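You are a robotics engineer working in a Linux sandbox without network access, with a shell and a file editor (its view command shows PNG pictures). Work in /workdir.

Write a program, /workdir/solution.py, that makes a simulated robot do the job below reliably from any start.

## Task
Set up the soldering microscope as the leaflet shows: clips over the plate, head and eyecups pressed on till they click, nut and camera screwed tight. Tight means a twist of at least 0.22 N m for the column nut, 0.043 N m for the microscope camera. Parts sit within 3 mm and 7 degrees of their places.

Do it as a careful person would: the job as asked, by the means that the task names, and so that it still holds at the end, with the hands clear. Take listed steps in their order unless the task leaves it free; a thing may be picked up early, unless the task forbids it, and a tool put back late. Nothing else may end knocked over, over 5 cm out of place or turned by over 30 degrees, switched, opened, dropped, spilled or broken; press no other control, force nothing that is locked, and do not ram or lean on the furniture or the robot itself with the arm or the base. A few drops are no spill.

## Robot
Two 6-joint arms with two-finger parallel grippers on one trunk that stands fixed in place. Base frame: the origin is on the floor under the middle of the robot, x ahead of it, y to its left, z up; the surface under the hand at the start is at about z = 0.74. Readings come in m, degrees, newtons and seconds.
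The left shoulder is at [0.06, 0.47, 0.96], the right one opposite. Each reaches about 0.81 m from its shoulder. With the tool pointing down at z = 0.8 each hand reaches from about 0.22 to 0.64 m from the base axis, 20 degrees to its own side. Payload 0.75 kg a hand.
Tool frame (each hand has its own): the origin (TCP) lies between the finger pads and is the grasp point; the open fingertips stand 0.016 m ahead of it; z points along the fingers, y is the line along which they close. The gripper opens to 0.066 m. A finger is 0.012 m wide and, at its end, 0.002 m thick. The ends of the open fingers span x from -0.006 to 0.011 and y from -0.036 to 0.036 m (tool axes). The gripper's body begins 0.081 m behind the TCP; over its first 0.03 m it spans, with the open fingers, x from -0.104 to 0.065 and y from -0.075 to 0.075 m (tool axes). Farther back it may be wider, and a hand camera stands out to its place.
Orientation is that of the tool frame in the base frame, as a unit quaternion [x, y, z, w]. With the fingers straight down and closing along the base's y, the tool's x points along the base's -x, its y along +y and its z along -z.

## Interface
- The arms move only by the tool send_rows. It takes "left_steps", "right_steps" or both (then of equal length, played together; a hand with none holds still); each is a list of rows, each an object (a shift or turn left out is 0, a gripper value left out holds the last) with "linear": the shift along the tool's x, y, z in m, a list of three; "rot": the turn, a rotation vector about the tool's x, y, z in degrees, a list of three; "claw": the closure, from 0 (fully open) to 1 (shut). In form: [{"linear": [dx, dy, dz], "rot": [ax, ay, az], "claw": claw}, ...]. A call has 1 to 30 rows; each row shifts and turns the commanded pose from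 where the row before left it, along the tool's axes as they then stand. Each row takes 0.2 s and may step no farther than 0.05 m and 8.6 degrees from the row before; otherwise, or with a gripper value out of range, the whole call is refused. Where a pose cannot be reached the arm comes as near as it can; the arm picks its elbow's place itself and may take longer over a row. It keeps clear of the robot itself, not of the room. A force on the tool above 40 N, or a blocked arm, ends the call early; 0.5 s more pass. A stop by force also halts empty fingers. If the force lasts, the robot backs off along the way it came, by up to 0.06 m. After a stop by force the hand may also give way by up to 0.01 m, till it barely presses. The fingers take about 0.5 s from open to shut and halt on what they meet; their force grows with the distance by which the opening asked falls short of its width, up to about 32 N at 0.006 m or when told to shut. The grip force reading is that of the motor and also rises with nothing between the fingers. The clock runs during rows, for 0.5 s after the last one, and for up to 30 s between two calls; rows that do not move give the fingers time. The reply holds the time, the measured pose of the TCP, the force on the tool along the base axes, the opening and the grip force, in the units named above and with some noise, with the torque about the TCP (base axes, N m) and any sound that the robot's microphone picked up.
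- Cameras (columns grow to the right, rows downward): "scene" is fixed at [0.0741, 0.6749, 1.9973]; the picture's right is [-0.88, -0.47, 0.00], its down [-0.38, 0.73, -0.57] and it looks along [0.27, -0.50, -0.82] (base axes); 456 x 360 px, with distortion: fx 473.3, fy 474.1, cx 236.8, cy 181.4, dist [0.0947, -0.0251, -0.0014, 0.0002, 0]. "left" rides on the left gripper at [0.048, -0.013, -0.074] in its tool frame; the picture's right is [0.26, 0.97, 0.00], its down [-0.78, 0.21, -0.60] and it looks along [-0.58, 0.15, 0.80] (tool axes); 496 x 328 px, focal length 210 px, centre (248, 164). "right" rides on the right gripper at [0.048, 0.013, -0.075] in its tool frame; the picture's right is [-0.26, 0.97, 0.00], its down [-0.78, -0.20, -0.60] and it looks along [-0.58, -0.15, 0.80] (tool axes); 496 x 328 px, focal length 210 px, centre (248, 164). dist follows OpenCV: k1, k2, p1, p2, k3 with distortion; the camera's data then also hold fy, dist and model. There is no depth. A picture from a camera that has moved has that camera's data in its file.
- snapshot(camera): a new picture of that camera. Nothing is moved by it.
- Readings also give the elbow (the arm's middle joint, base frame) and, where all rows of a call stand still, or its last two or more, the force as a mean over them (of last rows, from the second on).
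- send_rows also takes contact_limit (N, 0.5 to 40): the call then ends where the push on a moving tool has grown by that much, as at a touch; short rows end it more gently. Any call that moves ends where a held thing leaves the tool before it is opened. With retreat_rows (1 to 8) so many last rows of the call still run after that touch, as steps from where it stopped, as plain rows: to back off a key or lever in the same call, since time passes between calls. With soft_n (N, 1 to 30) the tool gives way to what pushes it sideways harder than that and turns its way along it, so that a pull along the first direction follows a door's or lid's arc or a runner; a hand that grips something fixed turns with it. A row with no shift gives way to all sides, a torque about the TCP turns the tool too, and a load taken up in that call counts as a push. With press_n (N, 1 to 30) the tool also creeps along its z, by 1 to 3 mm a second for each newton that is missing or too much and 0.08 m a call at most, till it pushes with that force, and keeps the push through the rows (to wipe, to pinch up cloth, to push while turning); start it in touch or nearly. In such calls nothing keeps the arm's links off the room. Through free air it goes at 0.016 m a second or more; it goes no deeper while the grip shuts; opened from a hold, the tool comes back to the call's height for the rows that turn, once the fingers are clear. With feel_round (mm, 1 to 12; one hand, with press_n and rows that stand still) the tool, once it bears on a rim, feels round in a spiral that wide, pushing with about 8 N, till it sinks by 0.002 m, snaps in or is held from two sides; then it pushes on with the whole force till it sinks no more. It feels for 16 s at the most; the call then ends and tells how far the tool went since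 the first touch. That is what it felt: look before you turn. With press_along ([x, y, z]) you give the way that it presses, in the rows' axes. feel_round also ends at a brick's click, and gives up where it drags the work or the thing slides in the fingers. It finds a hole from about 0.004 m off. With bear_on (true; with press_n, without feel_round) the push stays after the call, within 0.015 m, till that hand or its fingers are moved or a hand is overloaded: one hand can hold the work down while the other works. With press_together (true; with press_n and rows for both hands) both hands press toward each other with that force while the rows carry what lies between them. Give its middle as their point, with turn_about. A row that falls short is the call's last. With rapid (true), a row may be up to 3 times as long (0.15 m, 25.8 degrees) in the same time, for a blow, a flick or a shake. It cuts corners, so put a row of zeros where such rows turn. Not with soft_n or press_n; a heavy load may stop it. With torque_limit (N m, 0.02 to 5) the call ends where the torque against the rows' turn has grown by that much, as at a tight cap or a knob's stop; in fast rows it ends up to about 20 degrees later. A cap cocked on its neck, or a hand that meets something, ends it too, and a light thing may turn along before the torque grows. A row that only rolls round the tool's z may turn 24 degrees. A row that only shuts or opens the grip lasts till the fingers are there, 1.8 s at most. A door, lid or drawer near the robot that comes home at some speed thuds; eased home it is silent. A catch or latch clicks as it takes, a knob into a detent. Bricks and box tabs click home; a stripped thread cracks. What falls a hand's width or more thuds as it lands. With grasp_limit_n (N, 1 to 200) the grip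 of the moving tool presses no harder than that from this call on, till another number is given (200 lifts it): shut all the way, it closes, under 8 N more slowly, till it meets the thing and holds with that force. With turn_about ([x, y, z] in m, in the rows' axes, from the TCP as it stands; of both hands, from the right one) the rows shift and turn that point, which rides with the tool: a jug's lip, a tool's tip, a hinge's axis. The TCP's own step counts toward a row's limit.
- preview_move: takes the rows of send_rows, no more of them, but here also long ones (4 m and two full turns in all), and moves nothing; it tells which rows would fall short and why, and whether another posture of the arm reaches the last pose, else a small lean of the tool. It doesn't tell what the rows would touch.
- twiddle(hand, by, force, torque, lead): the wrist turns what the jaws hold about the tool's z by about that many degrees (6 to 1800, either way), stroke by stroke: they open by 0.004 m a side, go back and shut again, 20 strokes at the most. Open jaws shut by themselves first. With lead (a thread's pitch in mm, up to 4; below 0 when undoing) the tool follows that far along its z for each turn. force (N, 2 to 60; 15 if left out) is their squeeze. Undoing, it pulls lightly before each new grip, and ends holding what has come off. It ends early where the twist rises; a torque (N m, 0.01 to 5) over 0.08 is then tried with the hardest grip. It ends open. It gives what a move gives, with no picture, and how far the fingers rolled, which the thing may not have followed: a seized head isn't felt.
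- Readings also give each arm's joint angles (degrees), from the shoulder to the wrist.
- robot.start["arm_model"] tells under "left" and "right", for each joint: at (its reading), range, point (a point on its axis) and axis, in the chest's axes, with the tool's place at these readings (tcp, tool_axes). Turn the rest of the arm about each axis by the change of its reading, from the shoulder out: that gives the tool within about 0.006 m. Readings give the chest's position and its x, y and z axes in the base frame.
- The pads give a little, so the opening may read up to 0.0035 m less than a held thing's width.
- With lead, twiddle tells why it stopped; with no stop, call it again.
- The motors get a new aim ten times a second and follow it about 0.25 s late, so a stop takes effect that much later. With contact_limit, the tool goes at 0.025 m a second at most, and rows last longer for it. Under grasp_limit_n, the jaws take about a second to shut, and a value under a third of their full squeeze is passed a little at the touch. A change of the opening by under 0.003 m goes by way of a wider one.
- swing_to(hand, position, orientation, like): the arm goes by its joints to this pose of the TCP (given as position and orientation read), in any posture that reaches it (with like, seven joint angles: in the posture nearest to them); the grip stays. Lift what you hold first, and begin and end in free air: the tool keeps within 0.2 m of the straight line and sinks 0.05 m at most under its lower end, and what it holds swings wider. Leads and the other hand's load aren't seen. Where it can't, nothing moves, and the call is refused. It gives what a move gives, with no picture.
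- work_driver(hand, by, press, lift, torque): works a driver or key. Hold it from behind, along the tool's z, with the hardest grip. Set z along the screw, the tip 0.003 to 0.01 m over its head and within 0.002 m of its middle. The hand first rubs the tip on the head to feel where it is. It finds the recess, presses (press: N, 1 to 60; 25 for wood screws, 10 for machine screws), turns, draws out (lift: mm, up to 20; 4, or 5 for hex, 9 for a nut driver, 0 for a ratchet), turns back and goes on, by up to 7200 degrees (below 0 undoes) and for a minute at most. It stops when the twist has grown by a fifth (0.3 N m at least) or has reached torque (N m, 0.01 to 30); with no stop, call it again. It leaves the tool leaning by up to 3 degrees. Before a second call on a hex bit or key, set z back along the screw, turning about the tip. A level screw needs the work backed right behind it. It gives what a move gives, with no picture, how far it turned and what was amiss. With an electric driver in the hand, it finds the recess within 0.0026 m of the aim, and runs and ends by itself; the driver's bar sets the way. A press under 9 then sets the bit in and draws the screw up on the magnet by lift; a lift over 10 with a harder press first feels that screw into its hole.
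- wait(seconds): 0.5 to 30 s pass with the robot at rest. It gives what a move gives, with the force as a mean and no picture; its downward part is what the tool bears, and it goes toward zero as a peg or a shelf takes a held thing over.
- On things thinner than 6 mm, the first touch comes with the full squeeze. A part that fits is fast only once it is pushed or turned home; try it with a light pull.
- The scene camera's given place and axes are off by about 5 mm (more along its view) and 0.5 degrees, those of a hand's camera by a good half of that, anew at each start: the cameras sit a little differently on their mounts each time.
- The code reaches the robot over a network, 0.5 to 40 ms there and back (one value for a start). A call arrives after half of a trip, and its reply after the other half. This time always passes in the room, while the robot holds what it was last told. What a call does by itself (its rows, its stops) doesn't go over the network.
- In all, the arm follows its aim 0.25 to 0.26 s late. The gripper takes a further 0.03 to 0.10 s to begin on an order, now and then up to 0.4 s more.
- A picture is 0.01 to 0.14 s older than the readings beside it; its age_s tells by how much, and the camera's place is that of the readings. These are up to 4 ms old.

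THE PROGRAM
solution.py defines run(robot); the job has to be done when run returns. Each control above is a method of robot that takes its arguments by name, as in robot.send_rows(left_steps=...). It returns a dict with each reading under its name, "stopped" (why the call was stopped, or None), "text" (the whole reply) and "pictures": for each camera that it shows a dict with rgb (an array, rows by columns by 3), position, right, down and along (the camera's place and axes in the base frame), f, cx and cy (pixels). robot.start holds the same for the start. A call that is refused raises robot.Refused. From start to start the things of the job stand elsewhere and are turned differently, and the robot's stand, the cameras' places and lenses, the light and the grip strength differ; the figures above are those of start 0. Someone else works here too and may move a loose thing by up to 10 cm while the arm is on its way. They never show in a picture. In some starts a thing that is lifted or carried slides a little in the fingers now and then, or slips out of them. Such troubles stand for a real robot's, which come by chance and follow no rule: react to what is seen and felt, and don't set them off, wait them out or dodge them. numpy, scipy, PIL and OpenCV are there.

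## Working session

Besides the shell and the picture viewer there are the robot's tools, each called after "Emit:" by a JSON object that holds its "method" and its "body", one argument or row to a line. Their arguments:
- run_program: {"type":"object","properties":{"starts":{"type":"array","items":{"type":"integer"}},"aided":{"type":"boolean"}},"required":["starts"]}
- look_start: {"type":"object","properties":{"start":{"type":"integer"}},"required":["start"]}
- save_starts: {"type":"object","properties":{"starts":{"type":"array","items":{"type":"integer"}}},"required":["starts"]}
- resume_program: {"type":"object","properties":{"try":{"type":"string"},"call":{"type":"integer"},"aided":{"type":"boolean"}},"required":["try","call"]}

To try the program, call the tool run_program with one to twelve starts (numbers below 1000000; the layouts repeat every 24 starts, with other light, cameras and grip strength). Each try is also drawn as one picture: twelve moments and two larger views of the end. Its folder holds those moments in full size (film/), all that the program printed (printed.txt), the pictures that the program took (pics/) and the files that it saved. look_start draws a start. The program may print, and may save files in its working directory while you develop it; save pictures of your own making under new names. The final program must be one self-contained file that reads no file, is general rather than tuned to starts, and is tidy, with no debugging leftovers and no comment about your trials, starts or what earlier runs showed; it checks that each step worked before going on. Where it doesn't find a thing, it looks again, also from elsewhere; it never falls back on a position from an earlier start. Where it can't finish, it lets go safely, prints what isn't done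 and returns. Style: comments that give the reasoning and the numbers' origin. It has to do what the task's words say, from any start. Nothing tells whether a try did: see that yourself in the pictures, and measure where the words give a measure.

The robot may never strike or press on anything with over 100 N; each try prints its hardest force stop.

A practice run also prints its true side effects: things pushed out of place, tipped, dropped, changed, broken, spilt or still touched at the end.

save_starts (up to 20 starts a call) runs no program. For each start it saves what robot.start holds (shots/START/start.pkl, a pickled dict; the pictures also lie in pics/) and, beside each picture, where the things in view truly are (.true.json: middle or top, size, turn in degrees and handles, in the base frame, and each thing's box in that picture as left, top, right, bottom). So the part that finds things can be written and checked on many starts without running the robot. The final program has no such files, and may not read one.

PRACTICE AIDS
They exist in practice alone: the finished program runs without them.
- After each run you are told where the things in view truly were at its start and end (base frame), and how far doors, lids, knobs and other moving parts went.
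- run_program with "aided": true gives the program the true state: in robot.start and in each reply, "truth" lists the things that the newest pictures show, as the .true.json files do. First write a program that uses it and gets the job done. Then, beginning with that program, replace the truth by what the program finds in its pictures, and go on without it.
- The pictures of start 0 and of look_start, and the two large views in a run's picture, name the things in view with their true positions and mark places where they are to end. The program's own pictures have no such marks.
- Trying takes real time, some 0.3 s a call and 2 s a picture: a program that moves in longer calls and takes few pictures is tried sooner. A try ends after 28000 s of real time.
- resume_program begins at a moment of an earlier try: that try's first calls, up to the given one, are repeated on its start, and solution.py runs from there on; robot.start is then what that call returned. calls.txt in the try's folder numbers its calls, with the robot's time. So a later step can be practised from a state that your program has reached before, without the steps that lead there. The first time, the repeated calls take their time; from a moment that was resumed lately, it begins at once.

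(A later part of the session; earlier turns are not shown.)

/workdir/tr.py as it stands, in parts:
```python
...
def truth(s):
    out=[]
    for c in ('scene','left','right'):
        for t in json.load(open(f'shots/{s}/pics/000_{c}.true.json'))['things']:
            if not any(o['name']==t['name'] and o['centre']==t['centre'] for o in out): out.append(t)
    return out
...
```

```bash
cd /workdir; cat shapes_t.py ba0.py an.py lib1.py tr.py
```

```text
# template of the shapes; names in D are fitted offline
D=dict(
 b_x=145,b_y=380,
 s_h1=13,s_dx=107,s_dy=77,s_h=20,s_rx=-40,s_ri=30.6,s_ro=33.6,s_rh=22,s_hx=-18,s_hy=50,s_hr=2.8,s_cx=70,s_boss=20,s_bh=32,s_col=11,s_ch=170,s_sr=3.8,s_sh=184.5,
 h_x=-125,h1_y=-135,h2_y=-205,h3_y=-275,h_ri=12.5,h_ro=15.5,h_h=10,hz_x=105,hz_y=-140,hz_ri=17,hz_ro=20,hz_h=10,hb_x=-70,hb_y1=260,hb_y2=300,hb_ri=2.8,hb_ro=6,hb_h=12,
 p_r=30,p_h=10,
 c_pr=2.5,c_pl=19,c_r=6.5,c_h=32,c_l=41.5,c_w=3.5,c_z0=19,c_z1=20,
 sp_i=11.6,sp_o=17,sp_h=75,sp_c=2,co_i=11.6,co_o=17,co_h=12,co_c=2,
 a_i=11.6,a_o=21,a_h=50,a_bx=-40,a_bl=19,a_bw=20,a_bh=40,a_kr=17,a_kx=-40,a_kz=20,a_ky=35,a_nw=14,a_rx=-110,a_ri=22.6,a_ro=30,a_rh=12,a_lx=-72,a_ll=4,a_ly=7,a_lw=2.5,a_lh=30,
 l_ri=17,l_rs=22,l_z=20,l_ro=29.5,l_h=29,
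 z_rs=16.3,z_z0=25,z_r=27,z_z1=44,z_z2=67,z_rb=28,z_z3=80,z_rt=17,z_h=90,z_rg=13,z_kx=41,z_kw=3,z_k0=26,z_k1=34,
 e_rs=11.6,e_z0=19,e_r=15,e_z1=42,e_rt=13,e_h=50,e_rg=10,
 ad_rs=11.6,ad_z0=19,ad_r=15,ad_z1=50,ad_rt=12.7,ad_h=56,ad_rg=8,
 n_r=18.6,n_ri=4,n_h=17,
 u_ri=13,u_r0=15.5,u_r=17.8,u_z=14,u_h=16,
 m_rs=15,m_ri=12.9,m_z0=8,m_o=20,m_h=42,m_c=3,
 hd_ri=17.5,hd_rs=22,hd_z0=9,hd_bx=0,hd_x=23,hd_y=47,hd_h=35,hd_c=5,hd_px=8,hd_pi=12,hd_po=14.5,hd_ph=55,hd_tx=-26,hd_ty=31,hd_tz=65,hd_ta=30,hd_ti=12,hd_to=15,hd_tl=20,
)
SRC='''
TABLE = Shape(block(400, 700, -30, 0, TABLE_BLUE))
BOARD = Shape(prism([(0, 0, 0, -8, BROWN), ({b_x}, {b_y}, 0, -8, BROWN), ({b_x}, {b_y}, 0, 0, GREY), (0, 0, 0, 0, GREY)]))
HOLDERS = Shape(*[tube({h_ri}, {h_ro}, 0, {h_h}, BLACK, at({h_x}, y)) for y in ({h1_y}, {h2_y}, {h3_y})],
    tube({hz_ri}, {hz_ro}, 0, {hz_h}, BLACK, at({hz_x}, {hz_y})),
    *[tube({hb_ri}, {hb_ro}, 0, {hb_h}, BLACK, at({hb_x}, y)) for y in ({hb_y1}, {hb_y2})])
STAND = Shape(
    block(110, 80, 0, {s_h1}, WHITE, corner=12, bevel=2), block({s_dx}, {s_dy}, 10, {s_h}, WHITE),
    tube({s_ri}, {s_ro}, 18, {s_rh}, BLACK, at({s_rx})),
    *[rod({s_hr}, 18, {s_h}+.05, HOLE, at({s_hx}, y), sides=16) for y in ({s_hy}, -{s_hy})],
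    block({s_boss}, {s_boss}, 18, {s_bh}, WHITE, at({s_cx}), corner=3, bevel=0.8),
    block({s_col}, {s_col}, 30, {s_ch}, STEEL, at({s_cx}), corner=1, bevel=0.7), rod({s_sr}, 165, {s_sh}, STEEL, at({s_cx}), sides=20))
PLATE = Shape(rod({p_r}, 0, {p_h}, BLUE, bevel=0.6))
CLIP = Shape(lathe([(0, 0, STEEL), (1.5, 0, STEEL), ({c_pr}, 1.2, STEEL), ({c_pr}, 22, STEEL), (0, 22, STEEL)], sides=20),
    rod({c_r}, {c_pl}, {c_h}, STEEL, bevel=1, sides=24), block({c_l}/2, {c_w}, {c_z0}, {c_z1}, STEEL, at({c_l}/2)))
SPACER = Shape(sleeve({sp_i}, {sp_o}, {sp_h}, BLACK, {sp_c}, 0.5, 1.5))
COLLAR = Shape(sleeve({co_i}, {co_o}, {co_h}, RED, {co_c}, 0.8, 1.5))
ARM = Shape(sleeve({a_i}, {a_o}, {a_h}, WHITE, 3, 0.8, 1.5), block({a_bl}, {a_bw}, 0, {a_bh}, WHITE, at({a_bx}), corner=3, bevel=1.5),
    *[rod({a_kr}, 20.5, {a_ky}, BLACK, at({a_kx}, 0, {a_kz}) @ turn(EX, a), bevel=1) for a in (90, -90)],
    block(15, {a_nw}, 0, {a_rh}-.05, WHITE, at(-70)), tube({a_ri}, {a_ro}, 0, {a_rh}, WHITE, at({a_rx}), 1.5),
    *[block({a_ll}, {a_lw}, 10, {a_lh}, WHITE, at({a_lx}, y)) for y in ({a_ly}, -{a_ly})])
LIGHT = Shape(tube({l_ri}, {l_rs}, 0, {l_z}, BLACK), tube({l_ri}, {l_ro}, {l_z}, {l_h}, YELLOW, lead=1.5))
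ZOOM = Shape(rod({z_rs}, 0, {z_z0}+1, BLACK), rod({z_r}, {z_z0}, {z_z3}, WHITE, bevel=1), rod({z_rb}, {z_z1}, {z_z2}, BLACK),
    lathe([(0, 78, STEEL), ({z_rt}, 78, STEEL), ({z_rt}, {z_h}-1, STEEL), ({z_rt}-1, {z_h}, STEEL), ({z_rg}, {z_h}, GLASS), (0, {z_h}, GLASS)]),
    block(8, {z_kw}, {z_k0}, {z_k1}, BLACK, at({z_kx}-8)))
EYEPIECE = Shape(lathe([(0, 0, STEEL), ({e_rs}-1, 0, STEEL), ({e_rs}, 1, STEEL), ({e_rs}, 21, STEEL), (0, 21, STEEL)]),
    rod({e_r}, {e_z0}, {e_z1}, BLACK, bevel=0.7), rod({e_rt}, 40, {e_h}, BLACK, bevel=1))
ADAPTER = Shape(lathe([(0, 0, STEEL), ({ad_rs}-1, 0, STEEL), ({ad_rs}, 1, STEEL), ({ad_rs}, 21, STEEL), (0, 21, STEEL)]),
    rod({ad_r}, {ad_z0}, {ad_z1}, NAVY, bevel=0.7),
    lathe([(0, 48, STEEL), ({ad_rt}, 48, STEEL), ({ad_rt}, {ad_h}-.7, STEEL), ({ad_rt}-.7, {ad_h}, STEEL), ({ad_rg}, {ad_h}, GLASS), (0, {ad_h}, GLASS)]))
NUT = Shape(tube({n_ri}, {n_r}, 0, {n_h}, BLACK))
CUP = Shape(lathe([({u_ri}, 0, GREEN), ({u_r0}, 0, GREEN), ({u_r}, {u_z}, GREEN), ({u_ri}+1.5, {u_h}, GREEN), ({u_ri}, {u_h}, GREEN), ({u_ri}, 0, GREEN)]))
CAMERA = Shape(tube({m_ri}, {m_rs}, 0, {m_z0}+1, STEEL), block({m_o}, {m_o}, {m_z0}, {m_h}, RED, corner={m_c}, bevel=0.8))
HEAD = Shape(tube({hd_ri}, {hd_rs}, 0, {hd_z0}+1, BLACK), block({hd_x}, {hd_y}, {hd_z0}, {hd_h}, WHITE, at({hd_bx}), corner={hd_c}, bevel=1.5),
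    tube({hd_pi}, {hd_po}, 33, {hd_ph}, STEEL, at({hd_px}), 1),
    *[solid for y in ({hd_ty}, -{hd_ty}) for T in [at({hd_tx}, y, {hd_tz}) @ turn(EY, -{hd_ta})]
      for solid in (tube({hd_ti}, {hd_to}, -{hd_tl}, 0, BLACK, T, 1), rod({hd_to}, -42, -{hd_tl}, WHITE, T))])
'''
exec(open('an.py').read())
for f in ('c_mesh','e_vision'): exec(open(f'src/{f}.py').read())
import shapes_t,os
from tr import truth
D=dict(shapes_t.D)
if os.path.exists('dims.json'): D.update(json.load(open('dims.json')))
def build(D):
    g=dict(globals()); exec(shapes_t.SRC.format(**{k:f'({v})' for k,v in D.items()}),g); return {k:v for k,v in g.items() if isinstance(v,Shape)}
SH=build(D)
def finger(sign,width,grow=1.5):
    rows=[(17,-5,8,0,2),(-10,-13,14,1.5,13),(-38,-25,22,3,24),(-50,-29,31,4,26),(-78,-22,22,5,26)][::-1]
    rings=[]
    for z,x0,x1,y0,y1 in rows:
        y=np.sort(sign*(np.array([y0-grow,y1+grow])+width*500)); x0-=grow;x1+=grow
        rings.append([(x1,y[1],z),(x0,y[1],z),(x0,y[0],z),(x1,y[0],z)])
    rings=np.array(rings); rings=np.concatenate([rings[:1].mean(1,keepdims=True).repeat(4,1),rings,rings[-1:].mean(1,keepdims=True).repeat(4,1)])
    return Solid(rings,[FINGER]*len(rings))
def mkview(e):
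    v=View(e['pic']); v.e=e; v.given=v.T.copy(); v.mount=inv(e['T'])@v.T
    v.near=[Thing(Shape(finger(1,e['w']),finger(-1,e['w'])),inv(v.mount),'fingers')]
    return v
def draw(v,things,wanted,s=3,res=True):
    im=cv2.resize((255*(v.rgb[...,::-1]/255.)**.75).astype('u1'),None,fx=s,fy=s,interpolation=cv2.INTER_CUBIC)
    o=Outline(v,things,wanted,spacing=2); off,cr=o.search(v,2); ok=((cr>.2)&(np.abs(off)<.9)).any(1)
    for p,su,k in zip(o.uv,o.sure,ok): cv2.circle(im,tuple(((p+.5)*s*16-8).astype(int)),16,((0,255,0) if su else (255,255,0)) if k else ((0,0,255) if su else (255,0,255)),-1,cv2.LINE_AA,4)
    return im
NAME={'stage plate':'PLATE','stage clip':'CLIP','long spacer':'SPACER','focus arm':'ARM','red collar':'COLLAR','ring light':'LIGHT','zoom body':'ZOOM','eyepiece':'EYEPIECE','camera adapter':'ADAPTER','column nut':'NUT','microscope head':'HEAD','eyecup':'CUP','microscope camera':'CAMERA'}
exec(open('src/a_geom.py').read()); exec(open('src/b_kin.py').read())
import pickle,sys,json
np.set_printoptions(precision=2,suppress=True,linewidth=200)
def chain(s,side):
    st=pickle.load(open(f'shots/{s%24}/start.pkl','rb')); return Chain(st['arm_model'][side],np.round(st['chest position'],2))
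def camT(p): return pose(np.array([p['right'],p['down'],p['along']]).T,p['position'])
def proj(p,X,T=None):
    c=apply(inv(camT(p) if T is None else T),X); return p['cx']+p['f']*c[...,0]/c[...,2],p['cy']+p['f']*c[...,1]/c[...,2]
def ortho(p,o,ex,ey,xr,yr,s=4,T=None,grid=10,gam=0.7):
    a,b=np.meshgrid(np.arange(xr[0],xr[1],1/s),np.arange(yr[0],yr[1],1/s))
    u,v=proj(p,o+(a[...,None]*ex+b[...,None]*ey)*MM,T)
    im=cv2.remap(p['rgb'][...,::-1].copy(),u.astype('f'),v.astype('f'),cv2.INTER_CUBIC); im=(255*(im/255.)**gam).astype('u1')
    if grid:
        ov=im.copy()
        for x in range(int(np.ceil(xr[0]/grid))*grid,xr[1],grid):
            cv2.line(ov,(int((x-xr[0])*s),0),(int((x-xr[0])*s),im.shape[0]),(0,0,255) if x==0 else (255,200,0),1)
            if x%(2*grid)==0: cv2.putText(im,str(x),(int((x-xr[0])*s),12),0,0.45,(0,0,255),1)
        for y in range(int(np.ceil(yr[0]/grid))*grid,yr[1],grid):
            cv2.line(ov,(0,int((y-yr[0])*s)),(im.shape[1],int((y-yr[0])*s)),(0,0,255) if y==0 else (255,200,0),1)
            if y%(2*grid)==0: cv2.putText(im,str(y),(0,int((y-yr[0])*s)),0,0.45,(0,0,255),1)
        im=cv2.addWeighted(im,0.7,ov,0.3,0)
    return im
import pickle
np.set_printoptions(precision=2,suppress=True,linewidth=200)
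DOWN=pose(np.diag([-1.,1,-1]))
LOG=[]
class A:
    def __init__(s,robot,side):
        s.r=robot; s.side=side; st=robot.start
        s.ch=Chain(st['arm_model'][side],np.round(st['chest position'],2)); s.q=np.array(st[side+'_joint angles'])[Chain.MOVING]*DEG*s.ch.signs
        s.read(st); s.C=s.T.copy(); s.qc=s.q.copy()
    def read(s,o):
        s.o=o; s.T=pose(Rotation.from_quat(o[s.side+'_orientation']).as_matrix(),o[s.side+'_position'])
        s.qr=np.array(o[s.side+'_joint angles'])[Chain.MOVING]*DEG*s.ch.signs
        q=s.ch.solve(s.T,s.qr); s.q=s.qr if q is None else q
        s.f=np.array(o[s.side+'_wrist_force']); s.m=np.array(o[s.side+'_moment']); s.w=o[s.side+'_gripper_width']
    def send(s,Ts,claw=None,still=0,**kw):
        rows=[]
        for T in Ts:
            D=inv(s.C)@T; r={'linear':list(D[:3,3]),'rot':list(rotvec(D[:3,:3])/DEG)}
            if claw is not None: r['claw']=claw
            rows.append(r); s.C=T
        rows+=[{}]*still
        for i in range(0,len(rows),30):
            o=s.r.send_rows(**{s.side+'_steps':rows[i:i+30]},**kw); s.read(o)
            if o['stopped']: print('STOP',o['stopped']); break
        s.qc=s.ch.solve(s.C,s.q)
        LOG.append(dict(side=s.side,C=s.C,qc=s.qc,o={k:v for k,v in o.items() if k!='pictures'},q=s.q,T=s.T))
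        return o
    def goq(s,q,speed=1.0,**kw):
        n=1
        while True:
            Ts=[s.ch.forward(s.qc+(q-s.qc)*i/n) for i in range(n+1)]
            d=np.array([difference(a,b) for a,b in zip(Ts[1:],Ts)])
            if np.linalg.norm(d[:,:3],axis=1).max()<0.04*speed and np.linalg.norm(d[:,3:],axis=1).max()<8*DEG*speed: break
            n+=1
        return s.send(Ts[1:],**kw)
    def go(s,T,**kw):
        q=s.ch.solve(T,s.qc)
        if q is None or s.ch.room(q)<2: print('unreach',T[:3,3]); return None
        return s.goq(q,**kw)
    def line(s,T,step=0.02,**kw):
        d=difference(T,s.C); n=int(max(1,np.ceil(np.linalg.norm(d[:3])/step),np.ceil(np.linalg.norm(d[3:])/(7*DEG))))
        return s.send([twist(s.C,d*(i+1)/n) for i in range(n)],**kw)
    def snap(s,tag=None):
        p=s.r.snapshot(camera=s.side)['pictures'][s.side]
        LOG.append(dict(side=s.side,pic=p,q=s.q,qc=s.qc,T=s.T,f=s.f,m=s.m,w=s.w,tag=tag)); return p
    def home(s):
        s.go(moved(turn(EZ,0)@DOWN,[0.30,0.5*np.sign(s.ch.shoulder[1]),1.08]))
def save(): pickle.dump(LOG,open('log.pkl','wb'))
import json,glob
def truth(s):
    out=[]
    for c in ('scene','left','right'):
        for t in json.load(open(f'shots/{s}/pics/000_{c}.true.json'))['things']:
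            if not any(o['name']==t['name'] and o['centre']==t['centre'] for o in out): out.append(t)
    return out
if __name__=='__main__':
    from collections import defaultdict
    D=defaultdict(list)
    for s in range(24):
        for t in truth(s): D[t['name']].append((s,t))
    for n,l in D.items():
        print(n,l[0][1]['size'], set(tuple(t['size']) for s,t in l), set(k for s,t in l for k in t))
        print('   '+' | '.join(f"{s}:{t['centre'][0]:.2f},{t['centre'][1]:.2f},{t['centre'][2]:.3f} y{t.get('yaw'):.0f} t{t.get('tilt')}" for s,t in l))
```

```bash
cd /workdir; cat crops.py views.py view.py; head -c 1500 solution.py; ls runs/009_start0 | head -20; python -c "
from tr import truth
for t in truth(0): print(t)"
```

```text
exec(open('an.py').read())
from tr import truth
def crop(p,X,half,size=360,T=None,up=EZ):
    # virtual camera looking at X, world z up
    C=camT(p) if T is None else T; z=unit(X-C[:3,3]); x=np.cross(z,up)
    x=unit(x) if np.linalg.norm(x)>0.15 else unit(np.cross(z,EX)); y=np.cross(z,x)
    return ortho(p,X,x,y,(-half,half),(-half,half),size/2/half,T=T,grid=0,gam=0.75)[:size,:size]
if __name__=='__main__':
    L=[e for e in pickle.load(open(sys.argv[1]+'/log.pkl','rb')) if 'pic' in e]; s=int(sys.argv[2]); names={}
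    for t in truth(s): names[t['name']+('2' if t['name'] in names else '')]=t
    rows=[]
    for n in sys.argv[3:]:
        t=names[n]; r=[crop(e['pic'],np.array(t['centre']),int(max(t['size'])*550+14),380) for e in L if e['tag']==n]
        rows.append(np.hstack((r+[r[0]*0]*5)[:5]))
    cv2.imwrite('v/a.png',np.vstack(rows))
# offline planner of safe viewing poses, for measuring parts and arms
exec(open('an.py').read())
from tr import truth
DOWN=pose(np.diag([-1.,1,-1]))
def box_pts(x,y,z,n=3): return np.array(list(itertools.product(np.linspace(*x,n),np.linspace(*y,n),np.linspace(*z,n))))
G=np.vstack([box_pts((-6,11),(-36,36),(0,16)),box_pts((-28,28),(-60,60),(-78,-35)),box_pts((-35,35),(-78,78),(-110,-78),5),box_pts((45,68),(-25,25),(-95,-70)),box_pts((-125,-45),(-28,28),(-140,-85),4),box_pts((-45,35),(-35,35),(-230,-110),4)])*MM
STAND={0:(.442,-.099),1:(.342,.051),2:(.392,.001)}
def stand_of(s):
    t=[t for t in truth(s) if t['name']=='focus arm'][0]
    return {5:(.442,-.049),20:(.392,-.199)}.get(s,(t['centre'][0]-.052,t['centre'][1]-.236))
def clearance(s,ch,q,TR):
    T,pts,_=ch.frames(q); P=apply(T,G); fore=pts[2]+(pts[4]-pts[2])*np.linspace(0,1,8)[:,None]
    P=np.vstack([P,fore]); r=np.r_[np.zeros(len(G)),np.full(8,.035)]
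    d=P[:,2]-.765
    sx,sy=stand_of(s)
    d=np.minimum(d,np.maximum(np.hypot(P[:,0]-sx-.07,P[:,1]-sy)-.035,P[:,2]-.935))
    d=np.minimum(d,np.maximum(np.hypot(P[:,0]-sx,P[:,1]-sy)-.13,P[:,2]-.775))
    for t in TR:
        if 'stand' in t['name'] or 'board' in t['name']: continue
        c=t['centre']; d=np.minimum(d,np.maximum(np.hypot(P[:,0]-c[0],P[:,1]-c[1])-max(t['size'])*.6,P[:,2]-t['foot_top_z'][1]))
    d=np.minimum(d,np.maximum.reduce([-.87*(P[:,0]-.58)+.5*(P[:,2]-.74),sy+.08-P[:,1],P[:,2]-1.02]))
    return (d-r).min()
def candidates(s,side,X,dist,rng,n=600,tilt=55,off=(.012,0,0)):
    ch=chain(s,side); TR=truth(s); out=[]
    for i in range(n):
        az=rng.uniform(0,360); t=rng.uniform(0,tilt); T=turn(EZ,az)@turn(EY,-t)@DOWN@turn(EZ,rng.choice([0,0,0,180,90,-90])+rng.uniform(-20,20))
        for extra in (0,.012,.025,.04):
            T[:3,3]=X-T[:3,:3]@(np.array(off)+[0,0,dist+extra])
            q=ch.solve_all(T)[0]
            if ch.room(q)<6 or q[4]<15*DEG or abs(q[3])>80*DEG: continue
            if clearance(s,ch,q,TR)>.018: break
        else: continue
        up=moved(T,[0,0,0]); 
        cam=apply(T,[.048,0,-.074]); out.append((q,unit(cam-X),T))
    return out
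def spread(c,k):
    if not c: return []
    sel=[max(c,key=lambda a:a[1][2])]
    while len(sel)<min(k,len(c)): sel.append(max(c,key=lambda a:min(np.linalg.norm(a[1]-b[1]) for b in sel)))
    return sel
def connect(s,side,qs,q0):
    ch=chain(s,side); TR=truth(s); out=[]
    def ok(a,b): return all(clearance(s,ch,a+(b-a)*u,TR)>.012 for u in np.linspace(0,1,25))
    def lift(q,k):
        q=q.copy(); q[1]-=k*DEG; return q
    for q,tag in qs:
        for k in (0,10,20,30,45):
            a,b=lift(q0,k),lift(q,k)
            if ok(q0,a) and ok(a,b) and ok(b,q):
                if k: out+=[(side,list(np.round(a,4)),None),(side,list(np.round(b,4)),None)]
                out.append((side,list(np.round(q,4)),tag)); q0=q; break
        else: print('no path',tag)
    return [(a,[float(x) for x in b],c) for a,b,c in out]
def homeq(s,side): return chain(s,side).solve_all(moved(DOWN,[.3,.5 if side=='left' else -.5,1.08]))[0]
def make(plans):
    src=''.join(open(f).read() for f in ('src/a_geom.py','src/b_kin.py','lib1.py'))
    keyed={tuple(pickle.load(open(f'shots/{s}/start.pkl','rb'))['left_position'][:2]):p for s,p in plans.items()}
    src+=f'''
PL={keyed!r}
def run(robot):
    arms=dict(left=A(robot,'left'),right=A(robot,'right'))
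    key=min(PL,key=lambda k:np.hypot(*(np.array(k)-robot.start['left_position'][:2])))
    for a in arms.values(): a.line(moved(a.C,[0,0,0.03])); a.home()
    for side,q,tag in PL[key]:
        arms[side].goq(np.array(q),still=1 if tag else 0)
        if tag: arms[side].snap(tag)
    save()
'''
    open('solution.py','w').write(src)
if __name__=='__main__':
    rng=np.random.default_rng(0); s=0; plan=[]; sx,sy=stand_of(s); print(sx,sy)
    for side in ('left','right'):
        qs=[]; seen=set()
        for t in truth(s):
            if (t['centre'][1]>0)!=(side=='left'): continue
            n=t['name']+('2' if t['name'] in seen else ''); seen.add(t['name'])
            X=np.array(t['centre']); dist=max(t['size'])*.45+.03
            c=spread(candidates(s,side,X,dist,rng,500),5); print(n,len(c),[int(np.degrees(np.arcsin(a[1][2]))) for a in c])
            qs+=[(a[0],n) for a in c]
        for X,dist,k in (([sx-.02,sy,.77],.07,4),([sx,sy,.77],.17,8),([sx+.07,sy,.92],.05,4),([sx+.07,sy,.8],.09,3),([sx-.1,sy-.25,.75],.08,3)):
            c=spread(candidates(s,side,np.array(X),dist,rng,600,70),k); print('stand',len(c)); qs+=[(a[0],'stand') for a in c]
        plan+=connect(s,side,qs+[(homeq(s,side),None)],homeq(s,side))
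    make({s:plan}); print(len(plan))
import sys, cv2, numpy as np
def up(path, s=3, crop=None):
    im=cv2.imread(path)
    if crop: im=im[crop[1]:crop[3],crop[0]:crop[2]]
    return cv2.resize(im,None,fx=s,fy=s,interpolation=cv2.INTER_CUBIC)
if __name__=='__main__':
    s=float(sys.argv[3]) if len(sys.argv)>3 else 3
    crop=[int(a) for a in sys.argv[4:8]] if len(sys.argv)>4 else None
    cv2.imwrite(sys.argv[2],up(sys.argv[1],s,crop))
import itertools
import time

import cv2
import numpy as np
from scipy.spatial.transform import Rotation

MM = 0.001
DEG = np.pi / 180
EX, EY, EZ = np.eye(3)


# ---------------------------------------------------------------- rigid motions

def unit(v):
    v = np.asarray(v, float)
    return v / (np.linalg.norm(v, axis=-1, keepdims=True) + 1e-12)


def rot(vec):
    """Rotation matrix of a rotation vector in radians."""
    return cv2.Rodrigues(np.asarray(vec, float).reshape(3, 1))[0]


def rotvec(R):
    return Rotation.from_matrix(R).as_rotvec()


def pose(R=None, p=(0, 0, 0)):
    T = np.eye(4)
    if R is not None:
        T[:3, :3] = R
    T[:3, 3] = p
    return T


def shift(x=0.0, y=0.0, z=0.0):
    return pose(None, (x, y, z))


def turn(axis, degrees):
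    return pose(rot(np.asarray(axis, float) * degrees * DEG))


def inv(T):
    return pose(T[:3, :3].T, -T[:3, :3].T @ T[:3, 3])


def apply(T, points):
    return np.asarray(points) @ T[:3, :3].T + T[:3, 3]


def moved(T, by):
    """T carried along a vector of the outer frame."""
    return pose(T[:3, :3], T[:3, 3] + by)


def twist(T, step):
    """T shifted by step[:3] and turned about its own origin by step[3:], both in outer axes."""
    return pose(rot(step[3:]) @ T[:3, :3], T[:3, 3] + step[:3])


def difference(A, B):
    """The step for which twist(B, step) is A."""
    return np.r_[A[:3, 3] - B[:3, 3], rotvec(A[:3, :3] @ B[:3, :3].T)]


def angle_between(a, b):
    return np.degrees(np.arccos(np.clip(np.dcalls.txt
film
film.png
log.pkl
pics
printed.txt
solution.py
{'name': 'stage plate', 'centre': [0.343, 0.288, 0.751], 'size': [0.06, 0.06, 0.01], 'yaw': -151.0, 'tilt': 13, 'foot_top_z': [0.737, 0.766], 'box': [207, 293, 229, 316]}
{'name': 'stage clip', 'centre': [0.363, 0.128, 0.753], 'size': [0.013, 0.048, 0.032], 'yaw': -27.0, 'tilt': 90, 'foot_top_z': [0.745, 0.761], 'box': [231, 244, 245, 260]}
{'name': 'stage clip', 'centre': [0.338, 0.194, 0.753], 'size': [0.013, 0.048, 0.032], 'yaw': 12.0, 'tilt': 90, 'foot_top_z': [0.745, 0.761], 'box': [228, 268, 245, 279]}
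{'name': 'long spacer', 'centre': [0.519, 0.232, 0.785], 'size': [0.034, 0.034, 0.075], 'yaw': 133.0, 'tilt': 0, 'foot_top_z': [0.748, 0.823], 'box': [164, 242, 181, 267]}
{'name': 'focus arm', 'centre': [0.494, 0.136, 0.773], 'size': [0.07, 0.16, 0.05], 'yaw': -90.0, 'tilt': 0, 'foot_top_z': [0.748, 0.798], 'box': [171, 213, 224, 255]}
{'name': 'red collar', 'centre': [0.325, 0.052, 0.754], 'size': [0.034, 0.034, 0.012], 'yaw': -173.0, 'tilt': 0, 'foot_top_z': [0.748, 0.76], 'box': [256, 231, 265, 243]}
{'name': 'ring light', 'centre': [0.438, 0.267, 0.762], 'size': [0.059, 0.059, 0.029], 'yaw': -145.0, 'tilt': 0, 'foot_top_z': [0.748, 0.777], 'box': [181, 269, 202, 291]}
{'name': 'zoom body', 'centre': [0.636, -0.149, 0.785], 'size': [0.056, 0.069, 0.09], 'yaw': -61.0, 'tilt': 0, 'foot_top_z': [0.74, 0.83], 'box': [195, 133, 215, 158]}
{'name': 'eyepiece', 'centre': [0.414, -0.236, 0.773], 'size': [0.03, 0.03, 0.05], 'yaw': -5.0, 'tilt': 0, 'foot_top_z': [0.748, 0.798], 'box': [273, 148, 282, 158]}
{'name': 'eyepiece', 'centre': [0.417, -0.599, 0.755], 'size': [0.03, 0.03, 0.05], 'yaw': -38.0, 'tilt': 90, 'foot_top_z': [0.734, 0.776], 'box': [315, 84, 326, 93]}
{'name': 'camera adapter', 'centre': [0.394, -0.298, 0.776], 'size': [0.03, 0.03, 0.056], 'yaw': -173.0, 'tilt': 0, 'foot_top_z': [0.748, 0.804], 'box': [286, 135, 296, 151]}
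{'name': 'column nut', 'centre': [0.471, 0.387, 0.748], 'size': [0.038, 0.038, 0.017], 'yaw': 69.0, 'tilt': 0, 'foot_top_z': [0.74, 0.757], 'box': [151, 307, 166, 323]}
{'name': 'microscope head', 'centre': [0.54, -0.407, 0.784], 'size': [0.094, 0.071, 0.072], 'yaw': -126.0, 'tilt': 0, 'foot_top_z': [0.748, 0.82], 'box': [250, 94, 281, 118]}
{'name': 'eyecup', 'centre': [0.659, -0.234, 0.748], 'size': [0.036, 0.034, 0.016], 'yaw': 129.0, 'tilt': 0, 'foot_top_z': [0.74, 0.756], 'box': [207, 129, 217, 138]}
{'name': 'eyecup', 'centre': [0.649, -0.354, 0.748], 'size': [0.036, 0.034, 0.016], 'yaw': -164.0, 'tilt': 0, 'foot_top_z': [0.74, 0.756], 'box': [226, 107, 236, 117]}
{'name': 'microscope camera', 'centre': [0.437, -0.412, 0.769], 'size': [0.04, 0.04, 0.042], 'yaw': 76.0, 'tilt': 0, 'foot_top_z': [0.748, 0.79], 'box': [285, 108, 301, 126]}
```

View /workdir/start0/pics/000_scene.png

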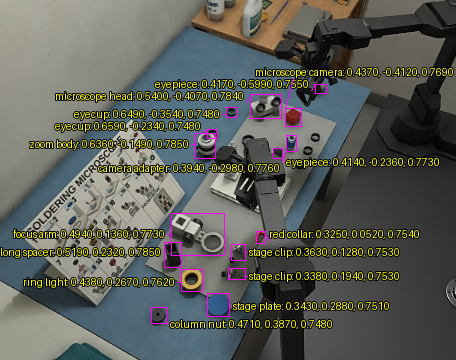

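```bash
cd /workdir; python crops.py runs/009_start0 0 "focus arm" "microscope head" "zoom body" "stage clip"; cp v/a.png v/b.png;  python crops.py runs/009_start0 0 "eyepiece" "eyecup" "column nut" "microscope camera"
```

```text
(no output)
```

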